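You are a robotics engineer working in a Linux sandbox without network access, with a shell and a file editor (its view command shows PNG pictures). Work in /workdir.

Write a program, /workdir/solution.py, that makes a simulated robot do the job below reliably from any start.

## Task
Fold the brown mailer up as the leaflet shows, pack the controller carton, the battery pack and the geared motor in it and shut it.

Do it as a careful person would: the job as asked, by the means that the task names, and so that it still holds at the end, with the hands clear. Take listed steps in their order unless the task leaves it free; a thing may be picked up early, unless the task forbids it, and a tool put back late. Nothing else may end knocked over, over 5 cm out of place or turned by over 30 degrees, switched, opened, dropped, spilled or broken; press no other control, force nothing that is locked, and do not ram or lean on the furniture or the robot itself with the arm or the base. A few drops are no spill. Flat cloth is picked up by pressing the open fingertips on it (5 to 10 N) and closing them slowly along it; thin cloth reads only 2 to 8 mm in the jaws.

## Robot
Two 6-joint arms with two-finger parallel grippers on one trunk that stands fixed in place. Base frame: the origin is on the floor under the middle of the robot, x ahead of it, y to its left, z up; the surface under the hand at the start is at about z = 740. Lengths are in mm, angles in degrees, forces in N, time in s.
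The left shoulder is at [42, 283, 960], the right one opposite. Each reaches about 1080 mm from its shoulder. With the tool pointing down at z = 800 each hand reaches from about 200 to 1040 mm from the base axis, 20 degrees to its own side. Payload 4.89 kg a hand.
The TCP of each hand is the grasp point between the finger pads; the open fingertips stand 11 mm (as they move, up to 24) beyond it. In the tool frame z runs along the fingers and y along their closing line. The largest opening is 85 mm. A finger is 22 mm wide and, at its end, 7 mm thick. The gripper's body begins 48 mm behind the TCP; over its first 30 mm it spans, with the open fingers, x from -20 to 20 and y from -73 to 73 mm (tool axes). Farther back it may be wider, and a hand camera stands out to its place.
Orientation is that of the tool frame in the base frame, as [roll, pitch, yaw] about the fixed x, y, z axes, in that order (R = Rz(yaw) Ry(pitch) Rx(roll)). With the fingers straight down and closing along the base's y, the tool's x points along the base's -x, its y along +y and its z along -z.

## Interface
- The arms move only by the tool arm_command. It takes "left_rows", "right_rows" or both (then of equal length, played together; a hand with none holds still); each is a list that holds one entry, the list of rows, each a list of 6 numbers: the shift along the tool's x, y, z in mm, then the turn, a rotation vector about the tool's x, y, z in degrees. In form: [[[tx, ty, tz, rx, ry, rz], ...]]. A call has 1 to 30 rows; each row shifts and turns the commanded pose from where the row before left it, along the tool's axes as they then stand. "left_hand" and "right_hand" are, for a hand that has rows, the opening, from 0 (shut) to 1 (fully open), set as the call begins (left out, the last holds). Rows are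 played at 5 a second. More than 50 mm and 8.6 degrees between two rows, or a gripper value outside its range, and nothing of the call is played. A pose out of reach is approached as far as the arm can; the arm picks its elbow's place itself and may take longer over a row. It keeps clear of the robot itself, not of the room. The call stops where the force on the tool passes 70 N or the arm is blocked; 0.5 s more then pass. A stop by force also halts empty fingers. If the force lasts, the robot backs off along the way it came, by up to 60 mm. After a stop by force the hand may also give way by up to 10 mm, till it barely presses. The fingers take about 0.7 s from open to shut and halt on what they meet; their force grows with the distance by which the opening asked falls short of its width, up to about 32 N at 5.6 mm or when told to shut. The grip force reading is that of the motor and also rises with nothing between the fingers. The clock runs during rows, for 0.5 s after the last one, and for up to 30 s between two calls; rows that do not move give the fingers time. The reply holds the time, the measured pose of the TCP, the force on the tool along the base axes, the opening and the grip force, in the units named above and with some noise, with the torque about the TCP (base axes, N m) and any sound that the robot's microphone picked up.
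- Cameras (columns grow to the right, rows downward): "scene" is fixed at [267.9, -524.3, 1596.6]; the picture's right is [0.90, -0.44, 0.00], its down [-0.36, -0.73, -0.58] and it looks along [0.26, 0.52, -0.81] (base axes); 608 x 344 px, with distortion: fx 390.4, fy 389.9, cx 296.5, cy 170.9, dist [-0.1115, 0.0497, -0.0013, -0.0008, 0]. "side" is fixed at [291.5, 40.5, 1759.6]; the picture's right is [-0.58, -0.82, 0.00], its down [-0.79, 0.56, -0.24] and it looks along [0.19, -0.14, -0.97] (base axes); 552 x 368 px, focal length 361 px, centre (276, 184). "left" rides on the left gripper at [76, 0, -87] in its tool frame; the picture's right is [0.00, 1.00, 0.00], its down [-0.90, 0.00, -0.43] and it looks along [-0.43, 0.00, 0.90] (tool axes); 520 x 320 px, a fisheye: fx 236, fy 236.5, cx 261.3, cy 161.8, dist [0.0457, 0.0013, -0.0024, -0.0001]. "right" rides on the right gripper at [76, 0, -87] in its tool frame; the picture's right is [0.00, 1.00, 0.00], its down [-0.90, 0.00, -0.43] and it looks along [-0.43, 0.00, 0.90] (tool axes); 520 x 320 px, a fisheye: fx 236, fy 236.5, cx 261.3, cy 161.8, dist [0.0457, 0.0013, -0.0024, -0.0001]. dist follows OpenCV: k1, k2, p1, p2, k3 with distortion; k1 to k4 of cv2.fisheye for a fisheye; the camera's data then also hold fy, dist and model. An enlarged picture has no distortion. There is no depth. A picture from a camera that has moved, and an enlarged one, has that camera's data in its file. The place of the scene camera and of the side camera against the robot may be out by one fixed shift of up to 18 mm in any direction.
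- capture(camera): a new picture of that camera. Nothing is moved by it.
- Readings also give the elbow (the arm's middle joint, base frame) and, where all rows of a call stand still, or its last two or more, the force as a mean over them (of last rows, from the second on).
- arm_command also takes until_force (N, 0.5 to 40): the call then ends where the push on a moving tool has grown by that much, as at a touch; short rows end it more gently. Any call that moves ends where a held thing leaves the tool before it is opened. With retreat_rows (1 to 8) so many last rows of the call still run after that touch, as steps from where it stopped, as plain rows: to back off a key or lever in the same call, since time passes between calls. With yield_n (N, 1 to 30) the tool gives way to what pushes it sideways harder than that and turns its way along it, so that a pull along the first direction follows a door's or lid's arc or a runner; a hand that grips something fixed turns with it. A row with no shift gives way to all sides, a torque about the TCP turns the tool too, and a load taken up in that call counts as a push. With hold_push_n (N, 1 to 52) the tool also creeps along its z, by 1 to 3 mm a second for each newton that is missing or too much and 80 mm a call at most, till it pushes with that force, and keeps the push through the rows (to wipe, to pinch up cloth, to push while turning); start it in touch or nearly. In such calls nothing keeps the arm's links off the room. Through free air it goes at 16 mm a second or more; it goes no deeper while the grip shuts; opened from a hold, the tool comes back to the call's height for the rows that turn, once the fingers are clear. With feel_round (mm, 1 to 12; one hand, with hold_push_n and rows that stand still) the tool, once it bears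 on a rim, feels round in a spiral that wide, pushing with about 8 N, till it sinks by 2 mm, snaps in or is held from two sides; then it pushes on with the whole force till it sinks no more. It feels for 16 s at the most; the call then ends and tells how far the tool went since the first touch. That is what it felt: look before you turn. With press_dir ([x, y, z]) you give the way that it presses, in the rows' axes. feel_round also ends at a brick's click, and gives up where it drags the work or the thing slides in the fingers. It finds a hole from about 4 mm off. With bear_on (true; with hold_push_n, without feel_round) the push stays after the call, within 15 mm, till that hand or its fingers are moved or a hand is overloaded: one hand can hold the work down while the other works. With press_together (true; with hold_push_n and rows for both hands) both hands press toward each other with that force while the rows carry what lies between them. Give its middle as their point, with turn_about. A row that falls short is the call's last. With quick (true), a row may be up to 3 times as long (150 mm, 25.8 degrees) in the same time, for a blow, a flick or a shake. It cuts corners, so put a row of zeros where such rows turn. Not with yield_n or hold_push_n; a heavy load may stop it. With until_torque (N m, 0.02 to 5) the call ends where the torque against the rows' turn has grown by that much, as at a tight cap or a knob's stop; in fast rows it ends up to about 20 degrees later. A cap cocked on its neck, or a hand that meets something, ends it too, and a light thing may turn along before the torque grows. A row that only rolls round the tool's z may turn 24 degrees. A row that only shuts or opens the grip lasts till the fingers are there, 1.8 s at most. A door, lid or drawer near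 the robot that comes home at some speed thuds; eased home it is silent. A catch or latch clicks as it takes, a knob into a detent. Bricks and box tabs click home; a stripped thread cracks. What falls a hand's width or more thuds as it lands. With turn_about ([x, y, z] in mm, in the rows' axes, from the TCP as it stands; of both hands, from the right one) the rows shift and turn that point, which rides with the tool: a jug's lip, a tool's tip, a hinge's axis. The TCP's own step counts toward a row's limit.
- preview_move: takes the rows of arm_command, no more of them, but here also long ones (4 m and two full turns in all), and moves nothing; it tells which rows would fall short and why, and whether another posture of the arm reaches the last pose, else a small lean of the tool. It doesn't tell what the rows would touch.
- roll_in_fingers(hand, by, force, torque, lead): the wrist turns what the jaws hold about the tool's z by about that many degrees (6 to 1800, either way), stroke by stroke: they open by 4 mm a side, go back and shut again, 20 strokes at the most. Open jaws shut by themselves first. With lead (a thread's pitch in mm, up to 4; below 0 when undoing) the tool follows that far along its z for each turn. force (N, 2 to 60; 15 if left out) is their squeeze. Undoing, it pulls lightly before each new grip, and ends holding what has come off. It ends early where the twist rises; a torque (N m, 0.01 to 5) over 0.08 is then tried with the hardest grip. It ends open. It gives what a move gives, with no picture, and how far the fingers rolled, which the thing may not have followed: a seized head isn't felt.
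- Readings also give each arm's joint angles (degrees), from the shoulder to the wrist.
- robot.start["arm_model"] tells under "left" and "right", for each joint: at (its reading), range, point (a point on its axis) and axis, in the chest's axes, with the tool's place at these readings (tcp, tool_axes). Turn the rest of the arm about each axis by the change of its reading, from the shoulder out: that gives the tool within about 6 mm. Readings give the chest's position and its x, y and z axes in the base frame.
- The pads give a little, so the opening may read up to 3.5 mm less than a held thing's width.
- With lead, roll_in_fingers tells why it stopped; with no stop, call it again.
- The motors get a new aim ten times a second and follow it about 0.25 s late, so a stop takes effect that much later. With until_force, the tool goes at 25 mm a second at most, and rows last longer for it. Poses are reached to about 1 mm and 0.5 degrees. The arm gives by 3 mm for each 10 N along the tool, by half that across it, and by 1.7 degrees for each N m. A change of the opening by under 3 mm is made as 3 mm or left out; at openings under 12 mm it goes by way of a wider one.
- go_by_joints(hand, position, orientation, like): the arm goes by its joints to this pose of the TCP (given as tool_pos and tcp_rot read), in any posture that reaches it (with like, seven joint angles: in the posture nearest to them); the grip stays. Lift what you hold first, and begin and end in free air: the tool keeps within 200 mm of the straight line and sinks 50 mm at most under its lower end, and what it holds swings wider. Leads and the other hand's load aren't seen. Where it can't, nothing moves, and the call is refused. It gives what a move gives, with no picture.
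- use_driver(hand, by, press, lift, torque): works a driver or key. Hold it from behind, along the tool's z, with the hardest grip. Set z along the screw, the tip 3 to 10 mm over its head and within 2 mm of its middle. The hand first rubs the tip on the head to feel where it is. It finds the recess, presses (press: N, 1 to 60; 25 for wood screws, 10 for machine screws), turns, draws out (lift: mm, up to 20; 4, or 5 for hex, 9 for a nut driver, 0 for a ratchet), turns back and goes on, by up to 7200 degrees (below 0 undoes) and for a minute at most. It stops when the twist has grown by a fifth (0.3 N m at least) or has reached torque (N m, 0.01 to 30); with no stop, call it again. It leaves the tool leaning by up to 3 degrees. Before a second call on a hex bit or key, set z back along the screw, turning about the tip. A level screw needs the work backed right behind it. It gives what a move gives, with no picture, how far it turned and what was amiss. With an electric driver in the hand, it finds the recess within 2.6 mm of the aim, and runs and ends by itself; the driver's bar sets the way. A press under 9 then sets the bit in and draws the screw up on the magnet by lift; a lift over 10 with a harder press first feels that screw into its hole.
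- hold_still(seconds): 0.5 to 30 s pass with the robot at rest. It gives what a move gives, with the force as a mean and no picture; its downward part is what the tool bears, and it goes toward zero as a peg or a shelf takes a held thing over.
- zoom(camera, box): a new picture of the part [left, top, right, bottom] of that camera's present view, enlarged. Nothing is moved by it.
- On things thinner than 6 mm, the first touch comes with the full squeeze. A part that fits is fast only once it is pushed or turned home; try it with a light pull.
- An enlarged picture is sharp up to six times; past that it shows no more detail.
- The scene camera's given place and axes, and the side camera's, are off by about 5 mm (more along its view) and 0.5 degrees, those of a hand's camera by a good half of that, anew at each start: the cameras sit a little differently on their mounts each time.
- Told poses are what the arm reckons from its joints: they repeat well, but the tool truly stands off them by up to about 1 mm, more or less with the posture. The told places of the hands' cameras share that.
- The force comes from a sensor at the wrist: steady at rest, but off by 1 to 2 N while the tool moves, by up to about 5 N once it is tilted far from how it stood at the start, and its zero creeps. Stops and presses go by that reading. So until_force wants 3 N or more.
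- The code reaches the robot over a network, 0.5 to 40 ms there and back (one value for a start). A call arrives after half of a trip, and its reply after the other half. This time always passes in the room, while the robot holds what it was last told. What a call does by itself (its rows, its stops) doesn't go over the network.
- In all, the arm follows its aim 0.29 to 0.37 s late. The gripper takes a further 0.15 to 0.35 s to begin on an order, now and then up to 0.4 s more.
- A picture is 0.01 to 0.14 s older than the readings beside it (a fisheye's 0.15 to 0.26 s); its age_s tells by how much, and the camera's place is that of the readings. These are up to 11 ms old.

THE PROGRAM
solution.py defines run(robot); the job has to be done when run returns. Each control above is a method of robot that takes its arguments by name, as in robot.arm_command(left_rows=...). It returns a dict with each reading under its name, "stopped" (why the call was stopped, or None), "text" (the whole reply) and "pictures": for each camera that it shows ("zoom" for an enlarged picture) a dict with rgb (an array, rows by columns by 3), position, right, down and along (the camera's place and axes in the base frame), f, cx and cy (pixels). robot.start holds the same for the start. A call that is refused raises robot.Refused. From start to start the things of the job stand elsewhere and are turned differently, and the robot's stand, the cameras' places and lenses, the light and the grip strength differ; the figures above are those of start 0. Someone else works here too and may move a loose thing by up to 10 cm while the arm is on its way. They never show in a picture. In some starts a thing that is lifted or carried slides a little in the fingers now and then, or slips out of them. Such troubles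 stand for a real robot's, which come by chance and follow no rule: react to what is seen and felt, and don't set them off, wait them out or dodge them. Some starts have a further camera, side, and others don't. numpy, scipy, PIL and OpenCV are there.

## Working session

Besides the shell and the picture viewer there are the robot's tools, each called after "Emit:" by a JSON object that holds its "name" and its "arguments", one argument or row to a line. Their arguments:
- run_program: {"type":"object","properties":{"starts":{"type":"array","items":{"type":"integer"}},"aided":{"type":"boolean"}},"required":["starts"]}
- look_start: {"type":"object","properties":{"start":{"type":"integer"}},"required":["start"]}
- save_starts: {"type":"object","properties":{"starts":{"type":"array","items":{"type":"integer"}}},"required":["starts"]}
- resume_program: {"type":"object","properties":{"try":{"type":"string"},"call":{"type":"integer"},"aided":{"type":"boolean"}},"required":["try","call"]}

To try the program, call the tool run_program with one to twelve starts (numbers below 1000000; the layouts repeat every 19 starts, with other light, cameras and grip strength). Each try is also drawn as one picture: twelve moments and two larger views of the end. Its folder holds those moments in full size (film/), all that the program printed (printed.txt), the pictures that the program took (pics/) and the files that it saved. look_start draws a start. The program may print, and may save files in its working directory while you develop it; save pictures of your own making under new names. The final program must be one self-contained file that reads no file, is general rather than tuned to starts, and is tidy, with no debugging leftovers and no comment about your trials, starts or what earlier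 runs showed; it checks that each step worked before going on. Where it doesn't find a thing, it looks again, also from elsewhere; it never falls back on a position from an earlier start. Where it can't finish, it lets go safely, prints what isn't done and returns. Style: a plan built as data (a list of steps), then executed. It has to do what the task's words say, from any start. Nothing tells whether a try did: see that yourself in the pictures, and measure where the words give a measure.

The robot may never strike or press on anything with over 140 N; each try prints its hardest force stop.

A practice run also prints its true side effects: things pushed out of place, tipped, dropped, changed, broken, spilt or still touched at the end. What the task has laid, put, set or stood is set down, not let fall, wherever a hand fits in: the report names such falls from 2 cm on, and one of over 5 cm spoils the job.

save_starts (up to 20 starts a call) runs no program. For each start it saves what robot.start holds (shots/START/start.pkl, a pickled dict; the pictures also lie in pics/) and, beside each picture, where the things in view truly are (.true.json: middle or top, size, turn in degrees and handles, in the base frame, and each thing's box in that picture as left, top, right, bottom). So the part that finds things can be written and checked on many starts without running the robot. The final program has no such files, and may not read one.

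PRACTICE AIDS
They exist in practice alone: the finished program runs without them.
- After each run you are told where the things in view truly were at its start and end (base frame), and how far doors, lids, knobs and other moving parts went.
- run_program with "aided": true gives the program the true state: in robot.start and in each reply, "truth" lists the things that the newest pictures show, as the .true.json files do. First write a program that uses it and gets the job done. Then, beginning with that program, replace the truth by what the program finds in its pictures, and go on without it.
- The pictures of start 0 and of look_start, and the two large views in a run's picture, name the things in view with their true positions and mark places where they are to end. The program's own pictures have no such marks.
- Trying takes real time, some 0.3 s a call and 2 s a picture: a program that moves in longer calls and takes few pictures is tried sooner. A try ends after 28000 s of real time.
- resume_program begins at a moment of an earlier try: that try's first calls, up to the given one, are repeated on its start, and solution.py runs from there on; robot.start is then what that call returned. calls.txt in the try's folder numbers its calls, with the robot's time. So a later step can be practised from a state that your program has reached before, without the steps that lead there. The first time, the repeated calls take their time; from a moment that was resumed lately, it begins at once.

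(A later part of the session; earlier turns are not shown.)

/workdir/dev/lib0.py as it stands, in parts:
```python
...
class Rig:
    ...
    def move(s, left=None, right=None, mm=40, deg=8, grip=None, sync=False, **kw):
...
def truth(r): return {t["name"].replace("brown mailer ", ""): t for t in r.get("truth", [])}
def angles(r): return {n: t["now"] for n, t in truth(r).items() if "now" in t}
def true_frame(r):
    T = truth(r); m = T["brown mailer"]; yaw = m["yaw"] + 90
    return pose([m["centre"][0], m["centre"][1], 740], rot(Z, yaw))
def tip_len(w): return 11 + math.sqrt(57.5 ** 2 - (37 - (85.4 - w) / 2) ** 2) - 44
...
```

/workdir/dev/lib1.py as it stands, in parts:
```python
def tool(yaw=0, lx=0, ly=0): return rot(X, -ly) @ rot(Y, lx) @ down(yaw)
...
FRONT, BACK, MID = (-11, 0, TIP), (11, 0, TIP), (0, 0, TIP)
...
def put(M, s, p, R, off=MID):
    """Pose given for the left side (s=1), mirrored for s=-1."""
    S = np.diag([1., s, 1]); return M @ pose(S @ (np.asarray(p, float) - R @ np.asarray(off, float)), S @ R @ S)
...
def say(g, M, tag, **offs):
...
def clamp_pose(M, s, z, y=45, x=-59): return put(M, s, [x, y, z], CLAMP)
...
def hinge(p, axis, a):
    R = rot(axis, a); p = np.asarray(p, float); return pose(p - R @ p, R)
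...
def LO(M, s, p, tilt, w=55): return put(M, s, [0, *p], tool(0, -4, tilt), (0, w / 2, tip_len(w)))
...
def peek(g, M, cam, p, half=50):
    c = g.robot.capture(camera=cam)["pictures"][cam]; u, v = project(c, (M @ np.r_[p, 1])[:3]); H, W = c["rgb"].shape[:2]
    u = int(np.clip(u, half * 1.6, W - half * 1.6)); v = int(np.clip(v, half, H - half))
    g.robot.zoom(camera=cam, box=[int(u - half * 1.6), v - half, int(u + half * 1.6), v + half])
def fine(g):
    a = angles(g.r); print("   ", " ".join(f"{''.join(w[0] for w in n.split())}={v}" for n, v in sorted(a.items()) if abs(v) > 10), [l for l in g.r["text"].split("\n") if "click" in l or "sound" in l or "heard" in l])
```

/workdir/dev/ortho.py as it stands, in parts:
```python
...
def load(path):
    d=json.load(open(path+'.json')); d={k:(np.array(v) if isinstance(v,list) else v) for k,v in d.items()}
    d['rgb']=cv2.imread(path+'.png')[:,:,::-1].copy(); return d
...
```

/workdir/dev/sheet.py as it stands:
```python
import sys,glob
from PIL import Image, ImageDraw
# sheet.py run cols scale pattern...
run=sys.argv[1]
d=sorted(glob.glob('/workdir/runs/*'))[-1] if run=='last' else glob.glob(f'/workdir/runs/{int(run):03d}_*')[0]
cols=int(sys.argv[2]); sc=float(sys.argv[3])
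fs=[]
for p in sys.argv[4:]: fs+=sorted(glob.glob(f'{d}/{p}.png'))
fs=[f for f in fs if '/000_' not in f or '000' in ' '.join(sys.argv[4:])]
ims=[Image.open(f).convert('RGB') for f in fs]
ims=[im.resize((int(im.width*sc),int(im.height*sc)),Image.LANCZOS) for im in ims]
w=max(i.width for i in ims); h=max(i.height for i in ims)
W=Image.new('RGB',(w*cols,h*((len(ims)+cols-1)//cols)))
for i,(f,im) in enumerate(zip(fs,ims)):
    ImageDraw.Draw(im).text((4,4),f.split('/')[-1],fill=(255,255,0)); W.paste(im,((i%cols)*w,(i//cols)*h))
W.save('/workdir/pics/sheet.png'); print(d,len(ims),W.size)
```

Emit:
{"name": "resume_program", "arguments": {
  "try": "runs/038_start2",
  "call": 131,
  "aided": true
}}

```text
start 2: the program ran to its end; ended at 253 s after 12 calls; force stops 0; side effects: none; picture: runs/040_start2/film.png
truly, at the start (base frame, mm): brown mailer middle [572.0, -88.0, 741.0], turned -75.0 degrees; controller carton middle [687.0, -424.0, 749.0], turned -174.0 degrees; brown mailer inside top [576.0, -87.0, 743.0], turned -75.0 degrees; battery pack middle [575.0, 381.0, 749.0], turned 36.0 degrees; geared motor middle [817.0, 127.0, 749.0], turned 99.0 degrees; brown mailer right wall top middle [615.0, -244.0, 741.0], turned to 0.0 degrees (shut 90.0, open 0.0); brown mailer right inner wall middle [624.0, -278.0, 741.0], turned to 0.0 degrees (shut 90.0, open 0.0); brown mailer right outer wall middle [605.0, -210.0, 741.0], turned to -0.0 degrees (shut 90.0, open 0.0); brown mailer right front ear middle [516.0, -224.0, 741.0], turned to -0.0 degrees (shut 90.0, open 0.0); brown mailer right back ear middle [690.0, -176.0, 741.0], turned to 0.0 degrees (shut 90.0, open 0.0); brown mailer front wall middle [484.0, -113.0, 741.0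], turned to 0.0 degrees (shut 90.0, open 0.0); brown mailer right lid wing middle [775.0, -142.0, 741.0], turned to 0.0 degrees (shut 90.0, open 0.0); brown mailer back wall middle [660.0, -64.0, 741.0], turned to -0.0 degrees (shut 90.0, open 0.0); brown mailer left inner wall middle [519.0, 102.0, 741.0], turned to 0.0 degrees (shut 90.0, open 0.0); brown mailer left back ear middle [628.0, 48.0, 741.0], turned to 0.0 degrees (shut 90.0, open 0.0); brown mailer left wall top middle [529.0, 68.0, 741.0], turned to 0.0 degrees (shut 90.0, open 0.0)
truly, at the end (base frame, mm): brown mailer middle [551.0, -94.0, 741.0], turned -75.0 degrees; controller carton middle [687.0, -424.0, 749.0], turned -174.0 degrees; brown mailer inside top [554.0, -93.0, 743.0], turned -75.0 degrees; battery pack middle [575.0, 381.0, 749.0], turned 36.0 degrees; geared motor middle [817.0, 127.0, 749.0], turned 99.0 degrees; brown mailer left wall top middle [527.0, -7.0, 808.0], turned to 69.4 degrees (shut 90.0, open 0.0); brown mailer left inner wall middle [528.0, -11.0, 777.0], turned to 109.3 degrees (shut 90.0, open 0.0); brown mailer left outer wall middle [526.0, -4.0, 774.0], turned to 89.8 degrees (shut 90.0, open 0.0); brown mailer left front ear middle [492.0, -16.0, 776.0], turned to 89.5 degrees (shut 90.0, open 0.0); brown mailer left back ear middle [563.0, 3.0, 776.0], turned to 89.5 degrees (shut 90.0, open 0.0); brown mailer front wall middle [490.0, -110.0, 773.0], turned to 82.8 degrees (shut 90.0, open 0.0); brown mailer back wall middle [611.0, -78.0, 774.0], turned to 82.8 degrees (shut 90.0, open 0.0); brown mailer left lid wing middle [587.0, 26.0, 864.0], turned to 0.4 degrees (shut 90.0, open 0.0); brown mailer lid middle [614.0, -77.0, 863.0], turned to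 8.4 degrees (shut 90.0, open 0.0); brown mailer right front ear middle [539.0, -192.0, 776.0], turned to 86.5 degrees (shut 90.0, open 0.0); brown mailer right back ear middle [610.0, -174.0, 776.0], turned to 83.1 degrees (shut 90.0, open 0.0)
truly, parts that move: brown mailer right wall top turns from 90 (shut) to 0 (open) degrees: 0 at the start, 0 to 1 on the way, 1 at the end; brown mailer right inner wall turns from 90 (shut) to 0 (open) degrees: 0 at the start, 0 to 0.3 on the way, 0.3 at the end; brown mailer right outer wall turns from 90 (shut) to 0 (open) degrees: -0 at the start, -0 to 4.7 on the way, 4.7 at the end; brown mailer right front ear turns from 90 (shut) to 0 (open) degrees: -0 at the start, -0 to 86.5 on the way, 86.5 at the end; brown mailer right back ear turns from 90 (shut) to 0 (open) degrees: 0 at the start, 0 to 83.1 on the way, 83.1 at the end; brown mailer front wall turns from 90 (shut) to 0 (open) degrees: 0 at the start, 0 to 82.8 on the way, 82.8 at the end; brown mailer right lid wing turns from 90 (shut) to 0 (open) degrees: 0 at the start, -0.7 to 0 on the way, -0.7 at the end; brown mailer back wall turns from 90 (shut) to 0 (open) degrees: -0 at the start, -0 to 82.8 on the way, 82.8 at the end
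246 a | bw=83 fw=83 lfe=90 liw=109 low=90 lwt=69 l=8 rfe=86 @0,0,1,-0 t0
253 b | bw=83 fw=83 lfe=90 liw=109 low=90 lwt=69 l=8 rbe=83 rfe=86 @0,0,1,-0 t0
    bw=82.8 fw=82.8 lfe=89.5 liw=109.3 low=89.8 lwt=69.4 rbe=83.1 rfe=86.5 []
```

```bash
cd /workdir/dev; python sheet.py last 2 1 'pics/*zoom'
```

```text
/workdir/runs/040_start2 4 (1040, 1040)
```

View /workdir/pics/sheet.png

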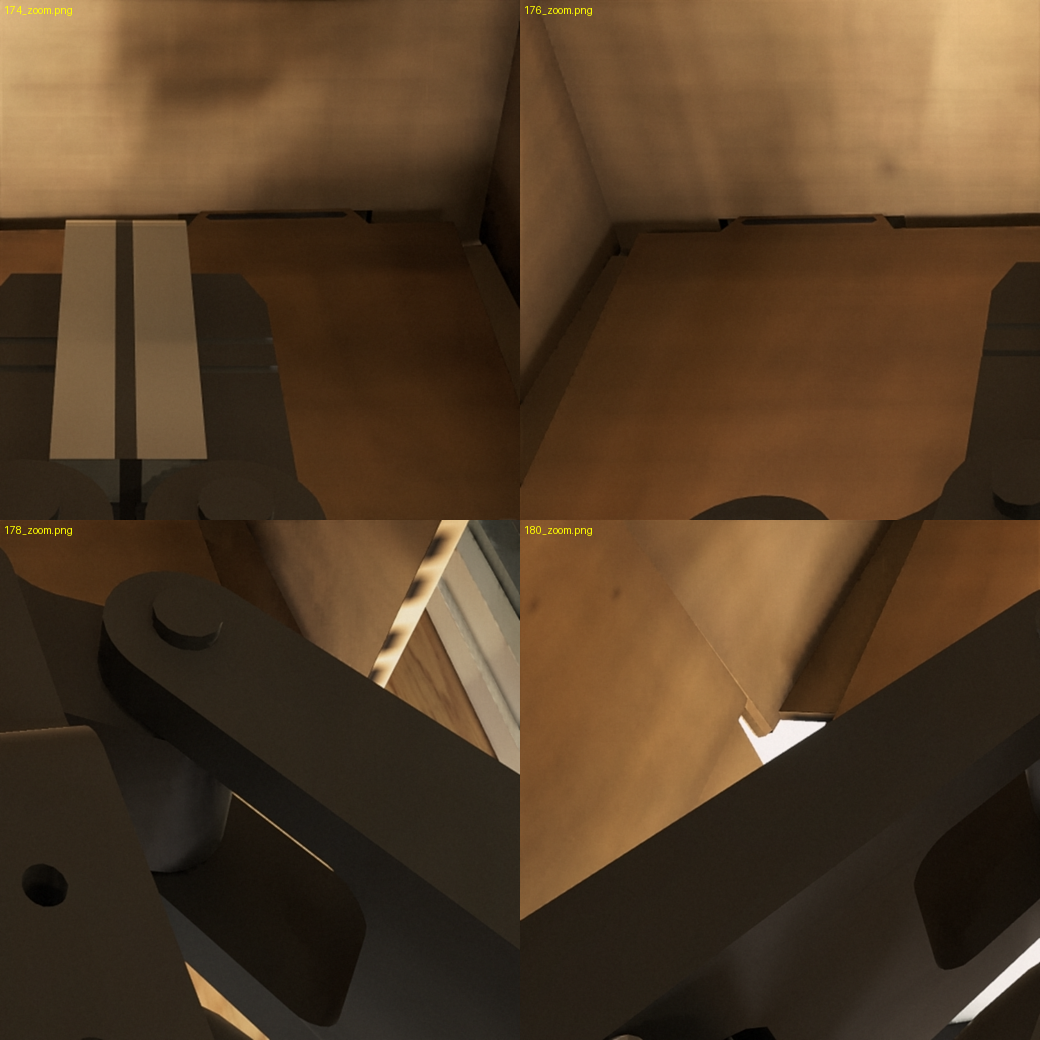

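```bash
cd /workdir/dev; cat > e24.py <<'E'
def main(g):
    M = true_frame(g.r)
    C = lambda z, a, y=10: M @ hinge([-59, 0, 1.4], Y, a - 90) @ clamp_pose(np.eye(4), 1, z, y)
    B = lambda x, z: put(M, -1, [x, 20, z], tool(0, 35), FRONT)
    g.move(left=[put(M, 1, [-30, 90, 150], tool(0)), C(100, 85)], right=[put(M, -1, [-20, 200, 260], tool(-45)), put(M, -1, [140, 200, 260], tool(0)), B(130, 150)], grip={"left": 40, "right": 0})
    g.move(left=[C(30, 85), C(9, 85)], right=[B(100, 60), B(76, 45)], mm=20)
    g.move(left=[C(9, 85)] * 3, grip=0); g.move(left=C(1, 85), mm=4); say(g, M, "clamp", left=MID, right=FRONT); fine(g)
    g.move(left=C(1, 86.5), mm=4); say(g, M, "clamp", left=MID, right=FRONT); fine(g)
    for x in (67, 65, 63, 61, 59, 57):
        g.move(right=B(x, 45), mm=4); say(g, M, x, left=MID, right=FRONT); fine(g)
        if angles(g.r).get("back wall", 0) > 87: break
    g.move(right=B(80, 45)); say(g, M, "off", left=MID, right=FRONT); fine(g)
E
cat lib0.py lib1.py e24.py > ../solution.py
```

```text
(no output)
```

Emit:
{"name": "resume_program", "arguments": {
  "try": "runs/038_start2",
  "call": 131,
  "aided": true
}}

```text
start 2: the program ran to its end; ended at 250 s after 7 calls; force stops 0; side effects: kit mailer front is still touched; kit mailer back is still touched; picture: runs/041_start2/film.png
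truly, at the start (base frame, mm): brown mailer middle [572.0, -88.0, 741.0], turned -75.0 degrees; controller carton middle [687.0, -424.0, 749.0], turned -174.0 degrees; brown mailer inside top [576.0, -87.0, 743.0], turned -75.0 degrees; battery pack middle [575.0, 381.0, 749.0], turned 36.0 degrees; geared motor middle [817.0, 127.0, 749.0], turned 99.0 degrees; brown mailer right wall top middle [615.0, -244.0, 741.0], turned to 0.0 degrees (shut 90.0, open 0.0); brown mailer right inner wall middle [624.0, -278.0, 741.0], turned to 0.0 degrees (shut 90.0, open 0.0); brown mailer right outer wall middle [605.0, -210.0, 741.0], turned to -0.0 degrees (shut 90.0, open 0.0); brown mailer right front ear middle [516.0, -224.0, 741.0], turned to -0.0 degrees (shut 90.0, open 0.0); brown mailer right back ear middle [690.0, -176.0, 741.0], turned to 0.0 degrees (shut 90.0, open 0.0); brown mailer front wall middle [484.0, -113.0, 741.0], turned to 0.0 degrees (shut 90.0, open 0.0); brown mailer right lid wing middle [775.0, -142.0, 741.0], turned to 0.0 degrees (shut 90.0, open 0.0); brown mailer back wall middle [660.0, -64.0, 741.0], turned to -0.0 degrees (shut 90.0, open 0.0); brown mailer left inner wall middle [519.0, 102.0, 741.0], turned to 0.0 degrees (shut 90.0, open 0.0); brown mailer left back ear middle [628.0, 48.0, 741.0], turned to 0.0 degrees (shut 90.0, open 0.0); brown mailer left wall top middle [529.0, 68.0, 741.0], turned to 0.0 degrees (shut 90.0, open 0.0)
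truly, at the end (base frame, mm): brown mailer middle [550.0, -94.0, 742.0], turned -76.0 degrees; controller carton middle [687.0, -424.0, 749.0], turned -174.0 degrees; brown mailer inside top [553.0, -93.0, 743.0], turned -76.0 degrees; battery pack middle [575.0, 381.0, 749.0], turned 36.0 degrees; geared motor middle [817.0, 127.0, 749.0], turned 99.0 degrees; brown mailer front wall middle [491.0, -109.0, 774.0], turned to 86.8 degrees (shut 90.0, open 0.0); brown mailer back wall middle [609.0, -79.0, 774.0], turned to 86.7 degrees (shut 90.0, open 0.0); brown mailer lid middle [605.0, -80.0, 864.0], turned to 8.8 degrees (shut 90.0, open 0.0); brown mailer left front ear middle [493.0, -14.0, 774.0], turned to 86.0 degrees (shut 90.0, open 0.0); brown mailer right back ear middle [606.0, -176.0, 774.0], turned to 83.1 degrees (shut 90.0, open 0.0); brown mailer right lid wing middle [631.0, -183.0, 864.0], turned to -0.7 degrees (shut 90.0, open 0.0); brown mailer right front ear middle [539.0, -191.0, 774.0], turned to 86.5 degrees (shut 90.0, open 0.0); brown mailer left inner wall middle [524.0, 5.0, 807.0], turned to 65.0 degrees (shut 90.0, open 0.0); brown mailer left outer wall middle [521.0, 16.0, 767.0], turned to 51.2 degrees (shut 90.0, open 0.0); brown mailer left wall top middle [517.0, 35.0, 796.0], turned to 49.5 degrees (shut 90.0, open 0.0); brown mailer left lid wing middle [579.0, 23.0, 864.0], turned to -0.0 degrees (shut 90.0, open 0.0)
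truly, parts that move: brown mailer right wall top turns from 90 (shut) to 0 (open) degrees: 0 at the start, 0 to 0 on the way, 0 at the end; brown mailer right inner wall turns from 90 (shut) to 0 (open) degrees: 0 at the start, 0 to 0 on the way, 0 at the end; brown mailer right outer wall turns from 90 (shut) to 0 (open) degrees: -0 at the start, -0 to -0 on the way, -0 at the end; brown mailer right front ear turns from 90 (shut) to 0 (open) degrees: -0 at the start, -0 to 86.5 on the way, 86.5 at the end; brown mailer right back ear turns from 90 (shut) to 0 (open) degrees: 0 at the start, 0 to 83.1 on the way, 83.1 at the end; brown mailer front wall turns from 90 (shut) to 0 (open) degrees: 0 at the start, 0 to 88.7 on the way, 86.8 at the end; brown mailer right lid wing turns from 90 (shut) to 0 (open) degrees: 0 at the start, -0.7 to 0 on the way, -0.7 at the end; brown mailer back wall turns from 90 (shut) to 0 (open) degrees: -0 at the start, -0 to 92.3 on the way, 86.7 at the end
247 clamp l(-60,10,8) e[-1  0  7] F[-5  1 16] w3 r(76,-20,46) e[0 0 1] F[0 1 0] w0 | bw=91 fw=85 lfe=86 liw=65 low=51 lwt=49 l=9 rbe=83 rfe=86 @-1,0,2,-0 t0
    bw=90.7 fw=85.2 lfe=86.0 liw=65.1 low=51.2 lwt=49.4 rbe=83.1 rfe=86.5 []
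248 clamp l(-60,10,8) e[-1  0  7] F[-5  1 16] w3 r(76,-20,46) e[0 0 1] F[0 1 0] w0 | bw=91 fw=87 lfe=86 liw=65 low=51 lwt=49 l=9 rbe=83 rfe=86 @-1,0,2,-0 t0
    bw=90.7 fw=86.7 lfe=86.0 liw=65.1 low=51.2 lwt=49.4 rbe=83.1 rfe=86.5 []
249 67 l(-61,10,8) e[-2  0  7] F[-7  2 16] w3 r(72,-21,49) e[ 5 -1  4] F[11  0  7] w0 | bw=92 fw=89 lfe=86 liw=65 low=51 lwt=50 l=9 rbe=83 rfe=86 @-2,1,3,-1 t2
    bw=92.3 fw=88.7 lfe=86.0 liw=65.0 low=51.2 lwt=49.5 rbe=83.1 rfe=86.5 []
250 off l(-61,10,8) e[-2  0  7] F[-6  2 16] w3 r(80,-20,45) e[0 0 0] F[-1  0  0] w0 | bw=87 fw=87 lfe=86 liw=65 low=51 lwt=50 l=9 rbe=83 rfe=86 @-1,0,2,-1 t0
    bw=86.7 fw=86.8 lfe=86.0 liw=65.0 low=51.2 lwt=49.5 rbe=83.1 rfe=86.5 []
```

```bash
cd /workdir/dev; cat > e24.py <<'E'
def main(g):
    M = true_frame(g.r)
    C = lambda z, a, y=10: M @ hinge([-59, 0, 1.4], Y, a - 90) @ clamp_pose(np.eye(4), 1, z, y)
    B = lambda x, z: put(M, -1, [x, 20, z], tool(-90, 52))
    g.move(left=put(M, 1, [-30, 260, 200], tool(0)), right=[put(M, -1, [-20, 170, 120], tool(-45)), put(M, -1, [-30, 160, 60], tool(0, 0, 0))], grip=0)
    peek(g, M, "right", [-30, -228, 2], 27)
    g.move(right=[put(M, -1, [0, 130, 100], tool(0, 0, 0)), put(M, -1, [-10, 105, 100], tool(-45, 0, 0))])
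    peek(g, M, "right", [-30, -86, 2], 27)
    g.move(left=[put(M, 1, [-30, 90, 150], tool(0)), C(100, 85)], right=[put(M, -1, [-20, 200, 260], tool(-45)), put(M, -1, [160, 200, 200], tool(-90)), B(130, 100)], grip={"left": 40, "right": 0})
    g.move(left=[C(30, 85), C(9, 85)], right=[B(100, 60), B(78, 45)], mm=20); fine(g)
    g.move(left=[C(9, 85)] * 3, grip=0); g.move(left=C(1, 85), mm=4); say(g, M, "clamp", left=MID, right=MID); fine(g)
    g.move(left=C(1, 86.5), mm=4); say(g, M, "clamp", left=MID, right=MID); fine(g)
    for x in (72, 70, 68, 66, 64, 62, 60):
        g.move(right=B(x, 45), mm=4); say(g, M, x, left=MID, right=MID); fine(g)
        if angles(g.r).get("back wall", 0) > 86: break
    g.move(right=B(80, 45)); say(g, M, "off", left=MID, right=MID); fine(g)
E
cat lib0.py lib1.py e24.py > ../solution.py
```

```text
(no output)
```

Emit:
{"name": "resume_program", "arguments": {
  "try": "runs/038_start2",
  "call": 131,
  "aided": true
}}

```text
start 2: the program ran to its end; ended at 247 s after 7 calls; force stops 0; side effects: none; picture: runs/042_start2/film.png
truly, at the start (base frame, mm): brown mailer middle [572.0, -88.0, 741.0], turned -75.0 degrees; controller carton middle [687.0, -424.0, 749.0], turned -174.0 degrees; brown mailer inside top [576.0, -87.0, 743.0], turned -75.0 degrees; battery pack middle [575.0, 381.0, 749.0], turned 36.0 degrees; geared motor middle [817.0, 127.0, 749.0], turned 99.0 degrees; brown mailer right wall top middle [615.0, -244.0, 741.0], turned to 0.0 degrees (shut 90.0, open 0.0); brown mailer right inner wall middle [624.0, -278.0, 741.0], turned to 0.0 degrees (shut 90.0, open 0.0); brown mailer right outer wall middle [605.0, -210.0, 741.0], turned to -0.0 degrees (shut 90.0, open 0.0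); brown mailer right front ear middle [516.0, -224.0, 741.0], turned to -0.0 degrees (shut 90.0, open 0.0); brown mailer right back ear middle [690.0, -176.0, 741.0], turned to 0.0 degrees (shut 90.0, open 0.0); brown mailer front wall middle [484.0, -113.0, 741.0], turned to 0.0 degrees (shut 90.0, open 0.0); brown mailer right lid wing middle [775.0, -142.0, 741.0], turned to 0.0 degrees (shut 90.0, open 0.0); brown mailer back wall middle [660.0, -64.0, 741.0], turned to -0.0 degrees (shut 90.0, open 0.0); brown mailer left inner wall middle [519.0, 102.0, 741.0], turned to 0.0 degrees (shut 90.0, open 0.0); brown mailer left back ear middle [628.0, 48.0, 741.0], turned to 0.0 degrees (shut 90.0, open 0.0); brown mailer left wall top middle [529.0, 68.0, 741.0], turned to 0.0 degrees (shut 90.0, open 0.0)
truly, at the end (base frame, mm): brown mailer middle [551.0, -94.0, 741.0], turned -75.0 degrees; controller carton middle [687.0, -424.0, 749.0], turned -174.0 degrees; brown mailer inside top [554.0, -93.0, 743.0], turned -75.0 degrees; battery pack middle [575.0, 381.0, 749.0], turned 36.0 degrees; geared motor middle [817.0, 127.0, 749.0], turned 99.0 degrees; brown mailer front wall middle [490.0, -110.0, 773.0], turned to 82.8 degrees (shut 90.0, open 0.0); brown mailer right lid wing middle [642.0, -179.0, 864.0], turned to -0.7 degrees (shut 90.0, open 0.0); brown mailer lid middle [614.0, -77.0, 863.0], turned to 8.4 degrees (shut 90.0, open 0.0); brown mailer left wall top middle [527.0, -7.0, 808.0], turned to 69.4 degrees (shut 90.0, open 0.0); brown mailer left front ear middle [492.0, -16.0, 776.0], turned to 89.5 degrees (shut 90.0, open 0.0); brown mailer tuck flap middle [612.0, -77.0, 950.0], turned to -0.2 degrees (shut 90.0, open 0.0); brown mailer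 left inner wall middle [528.0, -11.0, 777.0], turned to 109.3 degrees (shut 90.0, open 0.0); brown mailer left outer wall middle [526.0, -4.0, 774.0], turned to 89.8 degrees (shut 90.0, open 0.0); brown mailer right front ear middle [539.0, -192.0, 776.0], turned to 86.5 degrees (shut 90.0, open 0.0); brown mailer back wall middle [611.0, -78.0, 774.0], turned to 82.8 degrees (shut 90.0, open 0.0); brown mailer right back ear middle [610.0, -174.0, 776.0], turned to 83.1 degrees (shut 90.0, open 0.0)
truly, parts that move: brown mailer right wall top turns from 90 (shut) to 0 (open) degrees: 0 at the start, 0 to 1 on the way, 1 at the end; brown mailer right inner wall turns from 90 (shut) to 0 (open) degrees: 0 at the start, 0 to 0.3 on the way, 0.3 at the end; brown mailer right outer wall turns from 90 (shut) to 0 (open) degrees: -0 at the start, -0 to 4.7 on the way, 4.7 at the end; brown mailer right front ear turns from 90 (shut) to 0 (open) degrees: -0 at the start, -0 to 86.5 on the way, 86.5 at the end; brown mailer right back ear turns from 90 (shut) to 0 (open) degrees: 0 at the start, 0 to 83.1 on the way, 83.1 at the end; brown mailer front wall turns from 90 (shut) to 0 (open) degrees: 0 at the start, 0 to 82.8 on the way, 82.8 at the end; brown mailer right lid wing turns from 90 (shut) to 0 (open) degrees: 0 at the start, -0.7 to 0 on the way, -0.7 at the end; brown mailer back wall turns from 90 (shut) to 0 (open) degrees: -0 at the start, -0 to 82.8 on the way, 82.8 at the end
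['right hand out of reach, approached as far as the arm can: row 17 (row 17: the arm is stretched; short by 10.0 mm and 2.0 degrees)']
247 halt l(-68,10,99) e[ 0  0 -1] F[0 0 1] w40 r(136,-54,118) e[  6 -34  18] F[-1  1  1] w0 | bw=83 fw=83 lfe=90 liw=109 low=90 lwt=69 l=8 rbe=83 rfe=86 @0,0,1,-0 t0
```

```bash
cd /workdir/dev; python sheet.py last 2 1 'pics/*zoom'
```

```text
/workdir/runs/042_start2 2 (1040, 520)
```

View /workdir/pics/sheet.png

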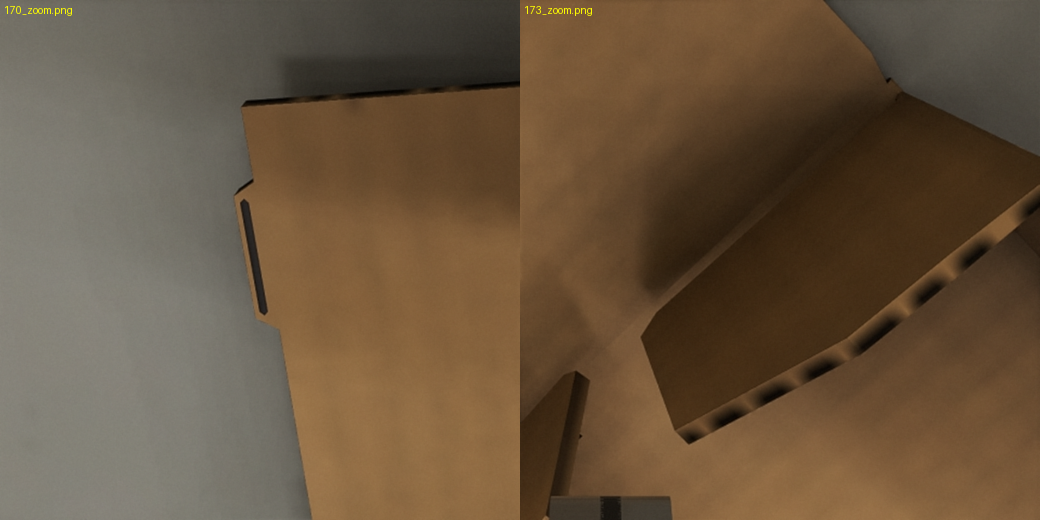

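```bash
cd /workdir/dev; cat > e24.py <<'E'
def main(g):
    M = true_frame(g.r)
    C = lambda z, a, y=45: M @ hinge([-59, 0, 1.4], Y, a - 90) @ clamp_pose(np.eye(4), -1, z, -y)
    C = lambda z, a, y=30: M @ hinge([-59, 0, 1.4], Y, a - 90) @ put(np.eye(4), 1, [-59, y, z], tool(-90, ly=25))
    B = lambda z: put(M, -1, [30, 88, z], tool(0, -10, 35))
    g.move(left=[put(M, 1, [-30, 90, 150], tool(0)), C(100, 85)], right=[put(M, -1, [-20, 200, 200], tool(-45)), B(110)], grip={"left": 40, "right": 0})
    g.move(left=[C(50, 85), C(35, 85)], right=[B(80)], mm=20); fine(g)
    g.move(left=[C(35, 85)] * 3, grip=0); say(g, M, "clamp", left=MID, right=MID); fine(g)
    g.move(left=C(35, 86.5), mm=4); say(g, M, "clamp", left=MID, right=MID); fine(g)
    B = lambda x, z: put(M, -1, [x, 88, z], tool(0, -10, 35))
    for x, z in ((34, 70), (33, 66), (31, 63), (29, 61), (27, 59), (25, 57)):
        g.move(right=B(x, z), mm=4); say(g, M, x, left=MID, right=MID); fine(g)
        if angles(g.r).get("back wall", 0) > 86: break
    g.move(right=B(30, 90)); say(g, M, "off", left=MID, right=MID); fine(g)
E
cat lib0.py lib1.py e24.py > ../solution.py
```

```text
(no output)
```

Emit:
{"name": "resume_program", "arguments": {
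  "try": "runs/038_start2",
  "call": 131,
  "aided": true
}}

```text
start 2: the program ran to its end; ended at 251 s after 11 calls; force stops 0; side effects: kit mailer front is still touched; kit mailer left inner is still touched; picture: runs/043_start2/film.png
truly, at the start (base frame, mm): brown mailer middle [572.0, -88.0, 741.0], turned -75.0 degrees; controller carton middle [687.0, -424.0, 749.0], turned -174.0 degrees; brown mailer inside top [576.0, -87.0, 743.0], turned -75.0 degrees; battery pack middle [575.0, 381.0, 749.0], turned 36.0 degrees; geared motor middle [817.0, 127.0, 749.0], turned 99.0 degrees; brown mailer right wall top middle [615.0, -244.0, 741.0], turned to 0.0 degrees (shut 90.0, open 0.0); brown mailer right inner wall middle [624.0, -278.0, 741.0], turned to 0.0 degrees (shut 90.0, open 0.0); brown mailer right outer wall middle [605.0, -210.0, 741.0], turned to -0.0 degrees (shut 90.0, open 0.0); brown mailer right front ear middle [516.0, -224.0, 741.0], turned to -0.0 degrees (shut 90.0, open 0.0); brown mailer right back ear middle [690.0, -176.0, 741.0], turned to 0.0 degrees (shut 90.0, open 0.0); brown mailer front wall middle [484.0, -113.0, 741.0], turned to 0.0 degrees (shut 90.0, open 0.0); brown mailer right lid wing middle [775.0, -142.0, 741.0], turned to 0.0 degrees (shut 90.0, open 0.0); brown mailer back wall middle [660.0, -64.0, 741.0], turned to -0.0 degrees (shut 90.0, open 0.0); brown mailer left inner wall middle [519.0, 102.0, 741.0], turned to 0.0 degrees (shut 90.0, open 0.0); brown mailer left back ear middle [628.0, 48.0, 741.0], turned to 0.0 degrees (shut 90.0, open 0.0); brown mailer left wall top middle [529.0, 68.0, 741.0], turned to 0.0 degrees (shut 90.0, open 0.0)
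truly, at the end (base frame, mm): brown mailer middle [551.0, -94.0, 742.0], turned -75.0 degrees; controller carton middle [687.0, -424.0, 749.0], turned -174.0 degrees; brown mailer inside top [555.0, -93.0, 743.0], turned -75.0 degrees; battery pack middle [575.0, 381.0, 749.0], turned 36.0 degrees; geared motor middle [817.0, 127.0, 749.0], turned 99.0 degrees; brown mailer right lid wing middle [627.0, -184.0, 864.0], turned to -0.7 degrees (shut 90.0, open 0.0); brown mailer front wall middle [492.0, -109.0, 774.0], turned to 86.5 degrees (shut 90.0, open 0.0); brown mailer left front ear middle [494.0, -15.0, 775.0], turned to 88.5 degrees (shut 90.0, open 0.0); brown mailer left inner wall middle [533.0, -27.0, 796.0], turned to 77.1 degrees (shut 90.0, open 0.0); brown mailer right back ear middle [607.0, -176.0, 773.0], turned to 82.8 degrees (shut 90.0, open 0.0); brown mailer left wall top middle [526.0, 3.0, 809.0], turned to 49.5 degrees (shut 90.0, open 0.0); brown mailer left outer wall middle [526.0, 1.0, 774.0], turned to 82.2 degrees (shut 90.0, open 0.0); brown mailer right front ear middle [541.0, -191.0, 774.0], turned to 86.5 degrees (shut 90.0, open 0.0); brown mailer lid middle [599.0, -81.0, 863.0], turned to 8.9 degrees (shut 90.0, open 0.0); brown mailer left back ear middle [560.0, 2.0, 773.0], turned to 89.0 degrees (shut 90.0, open 0.0); brown mailer right outer wall middle [583.0, -216.0, 744.0], turned to 4.6 degrees (shut 90.0, open 0.0)
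truly, parts that move: brown mailer right wall top turns from 90 (shut) to 0 (open) degrees: 0 at the start, 0 to 1 on the way, 0.9 at the end; brown mailer right inner wall turns from 90 (shut) to 0 (open) degrees: 0 at the start, 0 to 0 on the way, 0 at the end; brown mailer right outer wall turns from 90 (shut) to 0 (open) degrees: -0 at the start, -0 to 4.7 on the way, 4.6 at the end; brown mailer right front ear turns from 90 (shut) to 0 (open) degrees: -0 at the start, -0 to 86.5 on the way, 86.5 at the end; brown mailer right back ear turns from 90 (shut) to 0 (open) degrees: 0 at the start, 0 to 83.1 on the way, 82.8 at the end; brown mailer front wall turns from 90 (shut) to 0 (open) degrees: 0 at the start, 0 to 86.5 on the way, 86.5 at the end; brown mailer right lid wing turns from 90 (shut) to 0 (open) degrees: 0 at the start, -0.7 to 0 on the way, -0.7 at the end; brown mailer back wall turns from 90 (shut) to 0 (open) degrees: -0 at the start, -0 to 82.8 on the way, 82.8 at the end
    fw=82.8 lfe=89.5 liw=109.3 low=89.8 lwt=69.4 rbe=83.1 rfe=86.5 []
244 clamp l(-62,31,34) e[ 0  1 -1] F[0 0 2] w3 r(30,-88,80) e[0 0 0] F[ 2 -2  0] w0 | fw=85 lfe=89 liw=75 low=84 lwt=52 l=9 rbe=83 rfe=86 row=5 @0,0,2,-0 t0
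    fw=84.9 lfe=88.6 liw=74.8 low=84.2 lwt=52.2 rbe=83.1 rfe=86.5 []
245 clamp l(-61,30,35) e[0 0 0] F[ 0 -1  3] w3 r(30,-88,80) e[0 0 0] F[ 2 -1  0] w0 | fw=86 lfe=89 liw=75 low=84 lwt=52 l=9 rbe=83 rfe=86 row=5 @0,0,2,-0 t0
    fw=86.1 lfe=88.8 liw=75.1 low=84.2 lwt=52.1 rbe=83.1 rfe=86.5 []
246 34 l(-61,30,35) e[0 0 0] F[-1 -1  2] w3 r(34,-88,70) e[0 0 0] F[ 2 -1  0] w0 | fw=86 lfe=89 liw=75 low=84 lwt=52 l=9 rbe=83 rfe=86 row=5 @0,0,2,-0 t0
    fw=86.3 lfe=88.8 liw=75.2 low=84.3 lwt=52.1 rbe=83.1 rfe=86.5 []
247 33 l(-61,30,34) e[0 0 0] F[-1 -1  2] w3 r(33,-88,67) e[0 0 1] F[ 2 -1  3] w0 | fw=86 lfe=89 liw=75 low=84 lwt=52 l=9 rbe=82 rfe=86 row=5 @0,0,2,-0 t0
    fw=86.4 lfe=88.8 liw=75.2 low=84.3 lwt=52.2 rbe=82.5 rfe=86.5 []
248 31 l(-61,30,34) e[0 0 0] F[ 0 -1  2] w3 r(31,-88,65) e[0 0 2] F[ 2 -2  6] w0 | fw=86 lfe=89 liw=75 low=83 lwt=52 l=9 rbe=83 rfe=86 row=5 @0,0,2,-0 t0
    fw=86.5 lfe=88.6 liw=74.9 low=83.0 lwt=52.1 rbe=82.7 rfe=86.5 []
249 29 l(-61,30,35) e[0 0 0] F[ 0 -1  2] w3 r(29,-88,64) e[0 0 3] F[ 2 -1  8] w0 | fw=86 lfe=88 liw=77 low=82 lwt=50 l=9 rbe=83 rfe=86 row=5 @0,0,2,-0 t0
    fw=86.5 lfe=88.5 liw=76.8 low=82.2 lwt=49.9 rbe=82.7 rfe=86.5 []
250 27 l(-61,30,34) e[0 0 0] F[ 0 -2  2] w3 r(27,-88,62) e[0 0 3] F[-3 -2 12] w0 | fw=86 lfe=88 liw=77 low=82 lwt=50 l=9 rbe=83 rfe=86 row=5 @0,0,2,-0 t0
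    fw=86.5 lfe=88.5 liw=76.8 low=82.2 lwt=49.9 rbe=82.8 rfe=86.5 []
251 25 l(-61,30,35) e[0 0 0] F[ 0 -2  2] w3 r(25,-88,62) e[0 0 5] F[ 0 -2 13] w0 | fw=86 lfe=88 liw=77 low=82 lwt=50 l=9 rbe=83 rfe=86 row=5 @0,0,2,-0 t0
    fw=86.5 lfe=88.5 liw=77.1 low=82.1 lwt=49.5 rbe=82.8 rfe=86.5 []
251 off l(-61,30,35) e[0 0 0] F[ 0 -1  1] w3 r(30,-88,90) e[0 0 0] F[ 1 -2  0] w0 | fw=86 lfe=88 liw=77 low=82 lwt=50 l=9 rbe=83 rfe=86 row=5 @0,0,2,-0 t0
    fw=86.5 lfe=88.5 liw=77.1 low=82.2 lwt=49.5 rbe=82.8 rfe=86.5 []
```

```bash
cd /workdir; python -c "
import json
for t in json.load(open('shots/2/pics/000_scene.true.json'))[:30]: print(json.dumps(t)[:330])
" | head -24; ls runs/043_start2 runs/043_start2/pics | head -20
```

```text
runs/043_start2:
calls.txt
film
film.png
printed.txt
solution.pyTraceback (most recent call last):
  File "<string>", line 3, in <module>
    for t in json.load(open('shots/2/pics/000_scene.true.json'))[:30]: print(json.dumps(t)[:330])
             ~~~~~~~~~~~~~~~~~~~~~~~~~~~~~~~~~~~~~~~~~~~~~~~~~~~^^^^^
KeyError: slice(None, 30, None)
ls: cannot access 'runs/043_start2/pics': No such file or directory
```

```bash
cd /workdir; python -c "
import json
d=json.load(open('shots/2/pics/000_scene.true.json')); print(d.keys())
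for k,v in d.items():
  if isinstance(v,list):
    for t in v[:30]: print(json.dumps(t)[:360])
  else: print(k,v)
" | head -24
```

```text
dict_keys(['time_s', 'things'])
time_s 0.0
{"name": "brown mailer", "centre": [572.0, -88.0, 741.0], "size": [186.0, 118.0, 3.0], "yaw": -75.0, "tilt": 0, "foot_top_z": [740.0, 743.0], "box": [258, 144, 320, 206]}
{"name": "controller carton", "centre": [687.0, -424.0, 749.0], "size": [74.0, 50.0, 18.0], "yaw": -174.0, "tilt": 0, "foot_top_z": [740.0, 758.0], "box": [219, 265, 254, 298]}
{"name": "brown mailer inside", "top": [576.0, -87.0, 743.0], "size": [142.0, 91.0], "yaw": -75.0}
{"name": "battery pack", "centre": [575.0, 381.0, 749.0], "size": [68.0, 33.0, 18.0], "yaw": 36.0, "tilt": 0, "foot_top_z": [740.0, 758.0], "box": [368, 84, 388, 95]}
{"name": "geared motor", "centre": [817.0, 127.0, 749.0], "size": [66.0, 36.0, 19.0], "yaw": 99.0, "tilt": 0, "foot_top_z": [740.0, 759.0], "box": [389, 163, 404, 183]}
{"name": "brown mailer right wall top", "centre": [615.0, -244.0, 741.0], "moves": "turns", "axis": [-0.96, -0.27, 0.0], "pivot": [614.0, -241.0, 741.0], "now": 0.0, "shut_open": [90.0, 0.0], "box": [247, 209, 283, 226]}
{"name": "brown mailer right inner wall", "centre": [624.0, -278.0, 741.0], "handles": [[631.0, -302.0, 741.0]], "moves": "turns", "axis": [-0.96, -0.27, 0.0], "pivot": [616.0, -248.0, 741.0], "now": 0.0, "shut_open": [90.0, 0.0], "box": [237, 210, 282, 246]}
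{"name": "brown mailer right outer wall", "centre": [605.0, -210.0, 741.0], "moves": "turns", "axis": [-0.96, -0.27, 0.0], "pivot": [597.0, -178.0, 741.0], "now": -0.0, "shut_open": [90.0, 0.0], "box": [247, 190, 294, 226]}
{"name": "brown mailer right front ear", "centre": [516.0, -224.0, 741.0], "handles": [[525.0, -243.0, 741.0]], "moves": "turns", "axis": [-0.96, -0.27, 0.0], "pivot": [507.0, -200.0, 741.0], "now": -0.0, "shut_open": [90.0, 0.0], "box": [236, 181, 259, 204]}
{"name": "brown mailer right back ear", "centre": [690.0, -176.0, 741.0], "handles": [[691.0, -197.0, 741.0]], "moves": "turns", "axis": [-0.96, -0.27, 0.0], "pivot": [685.0, -150.0, 741.0], "now": 0.0, "shut_open": [90.0, 0.0], "box": [288, 206, 314, 228]}
{"name": "brown mailer front wall", "centre": [484.0, -113.0, 741.0], "moves": "turns", "axis": [-0.27, 0.96, 0.0], "pivot": [515.0, -104.0, 741.0], "now": 0.0, "shut_open": [90.0, 0.0], "box": [240, 140, 287, 189]}
{"name": "brown mailer right lid wing", "centre": [775.0, -142.0, 741.0], "handles": [[793.0, -162.0, 741.0]], "moves": "turns", "axis": [-0.96, -0.27, 0.0], "pivot": [767.0, -120.0, 741.0], "now": 0.0, "shut_open": [90.0, 0.0], "box": [316, 212, 351, 242]}
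{"name": "brown mailer back wall", "centre": [660.0, -64.0, 741.0], "moves": "turns", "axis": [0.27, -0.96, 0.0], "pivot": [629.0, -73.0, 741.0], "now": -0.0, "shut_open": [90.0, 0.0], "box": [295, 159, 339, 215]}
{"name": "brown mailer left inner wall", "centre": [519.0, 102.0, 741.0], "handles": [[513.0, 125.0, 741.0]], "moves": "turns", "axis": [0.96, 0.27, 0.0], "pivot": [528.0, 71.0, 741.0], "now": 0.0, "shut_open": [90.0, 0.0], "box": [297, 116, 335, 141]}
{"name": "brown mailer left back ear", "centre": [628.0, 48.0, 741.0], "handles": [[618.0, 67.0, 741.0]], "moves": "turns", "axis": [0.96, 0.27, 0.0], "pivot": [637.0, 23.0, 741.0], "now": 0.0, "shut_open": [90.0, 0.0], "box": [321, 146, 342, 166]}
{"name": "brown mailer left wall top", "centre": [529.0, 68.0, 741.0], "moves": "turns", "axis": [0.96, 0.27, 0.0], "pivot": [530.0, 64.0, 741.0], "now": 0.0, "shut_open": [90.0, 0.0], "box": [296, 129, 328, 142]}
```

```bash
cd /workdir/dev; cat >> lib1.py <<'E'
def angles(r):
    T = truth(r); a = {n: t["now"] for n, t in T.items() if "now" in t}
    if "brown mailer" not in T: return a
    ex = true_frame(r)[:3, 0]
    def slope(names, sg):
        v = [T[n]["axis"] for n in names if n in T]
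        if not v: return None
        v = [np.array(x) * (1 if x[2] > 0 else -1) for x in v if abs(x[2]) > .2]
        return round(float(np.mean([math.degrees(math.atan2(x[2], sg * x @ ex)) for x in v])), 1) if v else None
    for w, sg in (("back", 1), ("front", -1)):
        b = slope([f"left {w} ear", f"right {w} ear"], sg)
        if b is not None: a.setdefault(w + " wall", b)
    b = slope(["left lid wing", "right lid wing"], 1)
    if b is not None and "back wall" in a: a.setdefault("lid", round(b - a["back wall"], 1))
    return a
E
cat > e25.py <<'E'
def main(g):
    M = true_frame(g.r); h = "left"; s = 1; L = lambda *a: LO(M, s, *a); fine(g)
    P = lambda x, z, w: put(M, -1, [x, 90, z], tool(-90), (0, 0, tip_len(w)))
    g.move(left=[L((95.2, 44), 0, 50)] * 2, grip=50); fine(g)
    g.move(right=[P(0, 70, 36), P(-20, 110, 36)]); say(g, M, "lifted", left=MID); fine(g)
    E = lambda z: put(M, -1, [0, 92, z], tool(0, -7))
    g.move(right=[put(M, -1, [-20, 110, 110], tool(0, -7)), E(80), E(22)], grip=30)
    g.move(right=[E(22)] * 5, grip=0); say(g, M, "frozen", right=MID); fine(g)
    for w, z in ((44, 36), (30, 28), (18, 27)):
        g.move(**{h: [L((95.2, z), 0, w)] * 2}, grip=w); say(g, M, w, **{h: MID}); fine(g)
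    g.move(**{h: [L((94.6, 27), 0, 9.5)] * 8}, grip=0); say(g, M, "pinch", **{h: MID}); fine(g)
    g.move(**{h: [L((94.6, 27), 0, 9.5)] * 4}, grip=30); say(g, M, "open", **{h: MID}); fine(g)
E
cat lib0.py lib1.py e25.py > ../solution.py
```

```text
(no output)
```

Emit:
{"name": "resume_program", "arguments": {
  "try": "runs/036_start2",
  "call": 110,
  "aided": true
}}

```text
start 2: the program ran to its end; ended at 223 s after 9 calls; force stops 0; side effects: kit mailer right front ear is still touched; kit mailer right back ear is still touched; picture: runs/044_start2/film.png
truly, at the start (base frame, mm): brown mailer middle [572.0, -88.0, 741.0], turned -75.0 degrees; controller carton middle [687.0, -424.0, 749.0], turned -174.0 degrees; brown mailer inside top [576.0, -87.0, 743.0], turned -75.0 degrees; battery pack middle [575.0, 381.0, 749.0], turned 36.0 degrees; geared motor middle [817.0, 127.0, 749.0], turned 99.0 degrees; brown mailer right wall top middle [615.0, -244.0, 741.0], turned to 0.0 degrees (shut 90.0, open 0.0); brown mailer right inner wall middle [624.0, -278.0, 741.0], turned to 0.0 degrees (shut 90.0, open 0.0); brown mailer right outer wall middle [605.0, -210.0, 741.0], turned to -0.0 degrees (shut 90.0, open 0.0); brown mailer right front ear middle [516.0, -224.0, 741.0], turned to -0.0 degrees (shut 90.0, open 0.0); brown mailer right back ear middle [690.0, -176.0, 741.0], turned to 0.0 degrees (shut 90.0, open 0.0); brown mailer front wall middle [484.0, -113.0, 741.0], turned to 0.0 degrees (shut 90.0, open 0.0); brown mailer right lid wing middle [775.0, -142.0, 741.0], turned to 0.0 degrees (shut 90.0, open 0.0); brown mailer back wall middle [660.0, -64.0, 741.0], turned to -0.0 degrees (shut 90.0, open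 0.0); brown mailer left inner wall middle [519.0, 102.0, 741.0], turned to 0.0 degrees (shut 90.0, open 0.0); brown mailer left back ear middle [628.0, 48.0, 741.0], turned to 0.0 degrees (shut 90.0, open 0.0); brown mailer left wall top middle [529.0, 68.0, 741.0], turned to 0.0 degrees (shut 90.0, open 0.0)
truly, at the end (base frame, mm): brown mailer middle [551.0, -95.0, 742.0], turned -74.0 degrees; controller carton middle [687.0, -424.0, 749.0], turned -174.0 degrees; brown mailer inside top [555.0, -93.0, 743.0], turned -74.0 degrees; battery pack middle [575.0, 381.0, 749.0], turned 36.0 degrees; geared motor middle [817.0, 127.0, 749.0], turned 99.0 degrees; brown mailer left wall top middle [526.0, -8.0, 807.0], turned to 76.8 degrees (shut 90.0, open 0.0); brown mailer left inner wall middle [527.0, -11.0, 776.0], turned to 102.4 degrees (shut 90.0, open 0.0); brown mailer left outer wall middle [525.0, -5.0, 774.0], turned to 89.7 degrees (shut 90.0, open 0.0); brown mailer right front ear middle [542.0, -191.0, 775.0], turned to 88.3 degrees (shut 90.0, open 0.0); brown mailer left front ear middle [492.0, -18.0, 775.0], turned to 89.5 degrees (shut 90.0, open 0.0); brown mailer left back ear middle [560.0, 2.0, 775.0], turned to 89.5 degrees (shut 90.0, open 0.0); brown mailer right back ear middle [610.0, -172.0, 775.0], turned to 88.1 degrees (shut 90.0, open 0.0); brown mailer right outer wall middle [586.0, -216.0, 744.0], turned to 4.7 degrees (shut 90.0, open 0.0); brown mailer right wall top middle [596.0, -250.0, 747.0], turned to 1.0 degrees (shut 90.0, open 0.0); brown mailer left lid wing middle [580.0, 24.0, 864.0], turned to 0.4 degrees (shut 90.0, open 0.0); brown mailer right lid wing middle [639.0, -180.0, 864.0], turned to -0.6 degrees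 (shut 90.0, open 0.0)
truly, parts that move: brown mailer right wall top turns from 90 (shut) to 0 (open) degrees: 0 at the start, 0 to 1 on the way, 1 at the end; brown mailer right inner wall turns from 90 (shut) to 0 (open) degrees: 0 at the start, 0 to 0.3 on the way, 0.3 at the end; brown mailer right outer wall turns from 90 (shut) to 0 (open) degrees: -0 at the start, -0 to 5.2 on the way, 4.7 at the end; brown mailer right front ear turns from 90 (shut) to 0 (open) degrees: -0 at the start, -0 to 89.1 on the way, 88.3 at the end; brown mailer right back ear turns from 90 (shut) to 0 (open) degrees: 0 at the start, 0 to 89 on the way, 88.1 at the end; brown mailer front wall turns from 90 (shut) to 0 (open) degrees: 0 at the start, 0 to 87.4 on the way, 85.1 at the end; brown mailer right lid wing turns from 90 (shut) to 0 (open) degrees: 0 at the start, -0.6 to 0 on the way, -0.6 at the end; brown mailer back wall turns from 90 (shut) to 0 (open) degrees: -0 at the start, -0 to 84.9 on the way, 84.9 at the end
    bw=84.7 fw=87.2 lbe=89.9 lfe=89.8 liw=16.2 low=90.3 lwt=92.0 rbe=83.9 rfe=87.2 []
    bw=84.7 fw=87.4 lbe=89.6 lfe=89.6 liw=25.9 low=89.9 lwt=93.1 rbe=84.0 rfe=87.3 []
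207 lifted l(-0,71,40) e[-1  0 -1] F[0 0 2] w50 | bw=85 fw=85 lbe=90 lfe=90 liw=25 low=90 lwt=94 l=8 rfe=87 @0,0,1,1 t0
    bw=84.9 fw=85.0 lbe=89.6 lfe=89.6 liw=25.3 low=89.9 lwt=93.6 rfe=87.2 []
214 frozen r(-1,-92,20) e[-1  0 -2] F[1 1 0] w3 | bw=85 fw=85 lbe=90 lfe=90 liw=25 low=90 lwt=94 l=8 rbe=87 rfe=88 row=5 @0,0,2,1 t0
    bw=85.3 fw=85.1 lbe=89.6 lfe=89.6 liw=24.6 low=90.0 lwt=94.3 rbe=87.3 rfe=87.5 []
215 44 l(0,74,34) e[0 0 0] F[ 1 -1  3] w45 | bw=85 fw=85 lbe=90 lfe=90 liw=37 low=90 lwt=95 l=8 rbe=89 rfe=89 row=5 @1,-1,2,1 t0
    bw=85.3 fw=85.1 lbe=89.7 lfe=89.7 liw=36.9 low=90.2 lwt=94.6 rbe=89.0 rfe=89.1 []
218 30 l(-1,81,27) e[-1  0 -1] F[ 0 -2  0] w30 | bw=85 fw=85 lbe=90 lfe=90 liw=57 low=90 lwt=95 l=8 rbe=88 rfe=88 row=5 @0,0,2,1 t0
    bw=85.3 fw=85.1 lbe=89.5 lfe=89.5 liw=56.9 low=89.7 lwt=94.6 rbe=87.7 rfe=87.9 []
219 18 l(-1,87,27) e[-1  1  0] F[ 0 -4  1] w21 | bw=85 fw=85 lbe=89 lfe=89 liw=74 low=89 lwt=90 l=9 rbe=87 rfe=87 row=5 @0,1,2,1 t0
    bw=85.3 fw=85.1 lbe=89.4 lfe=89.4 liw=74.3 low=89.0 lwt=90.0 rbe=86.7 rfe=86.8 []
221 pinch l(-0,90,29) e[0 0 1] F[-1 -3  5] w10 | bw=85 fw=85 lbe=90 lfe=90 liw=110 low=90 lwt=70 l=8 rbe=88 rfe=88 row=5 @0,0,2,1 t0
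    bw=85.3 fw=85.3 lbe=89.6 lfe=89.6 liw=109.6 low=89.9 lwt=70.5 rbe=87.9 rfe=88.0 []
223 open l(-0,90,29) e[0 0 1] F[0 0 1] w30 | bw=85 fw=85 lbe=90 lfe=90 liw=102 low=90 lwt=77 l=8 rbe=88 rfe=88 row=5 @-0,-1,2,1 t0
    bw=85.3 fw=85.3 lbe=89.5 lfe=89.5 liw=102.4 low=89.7 lwt=76.8 rbe=88.1 rfe=88.3 []
```

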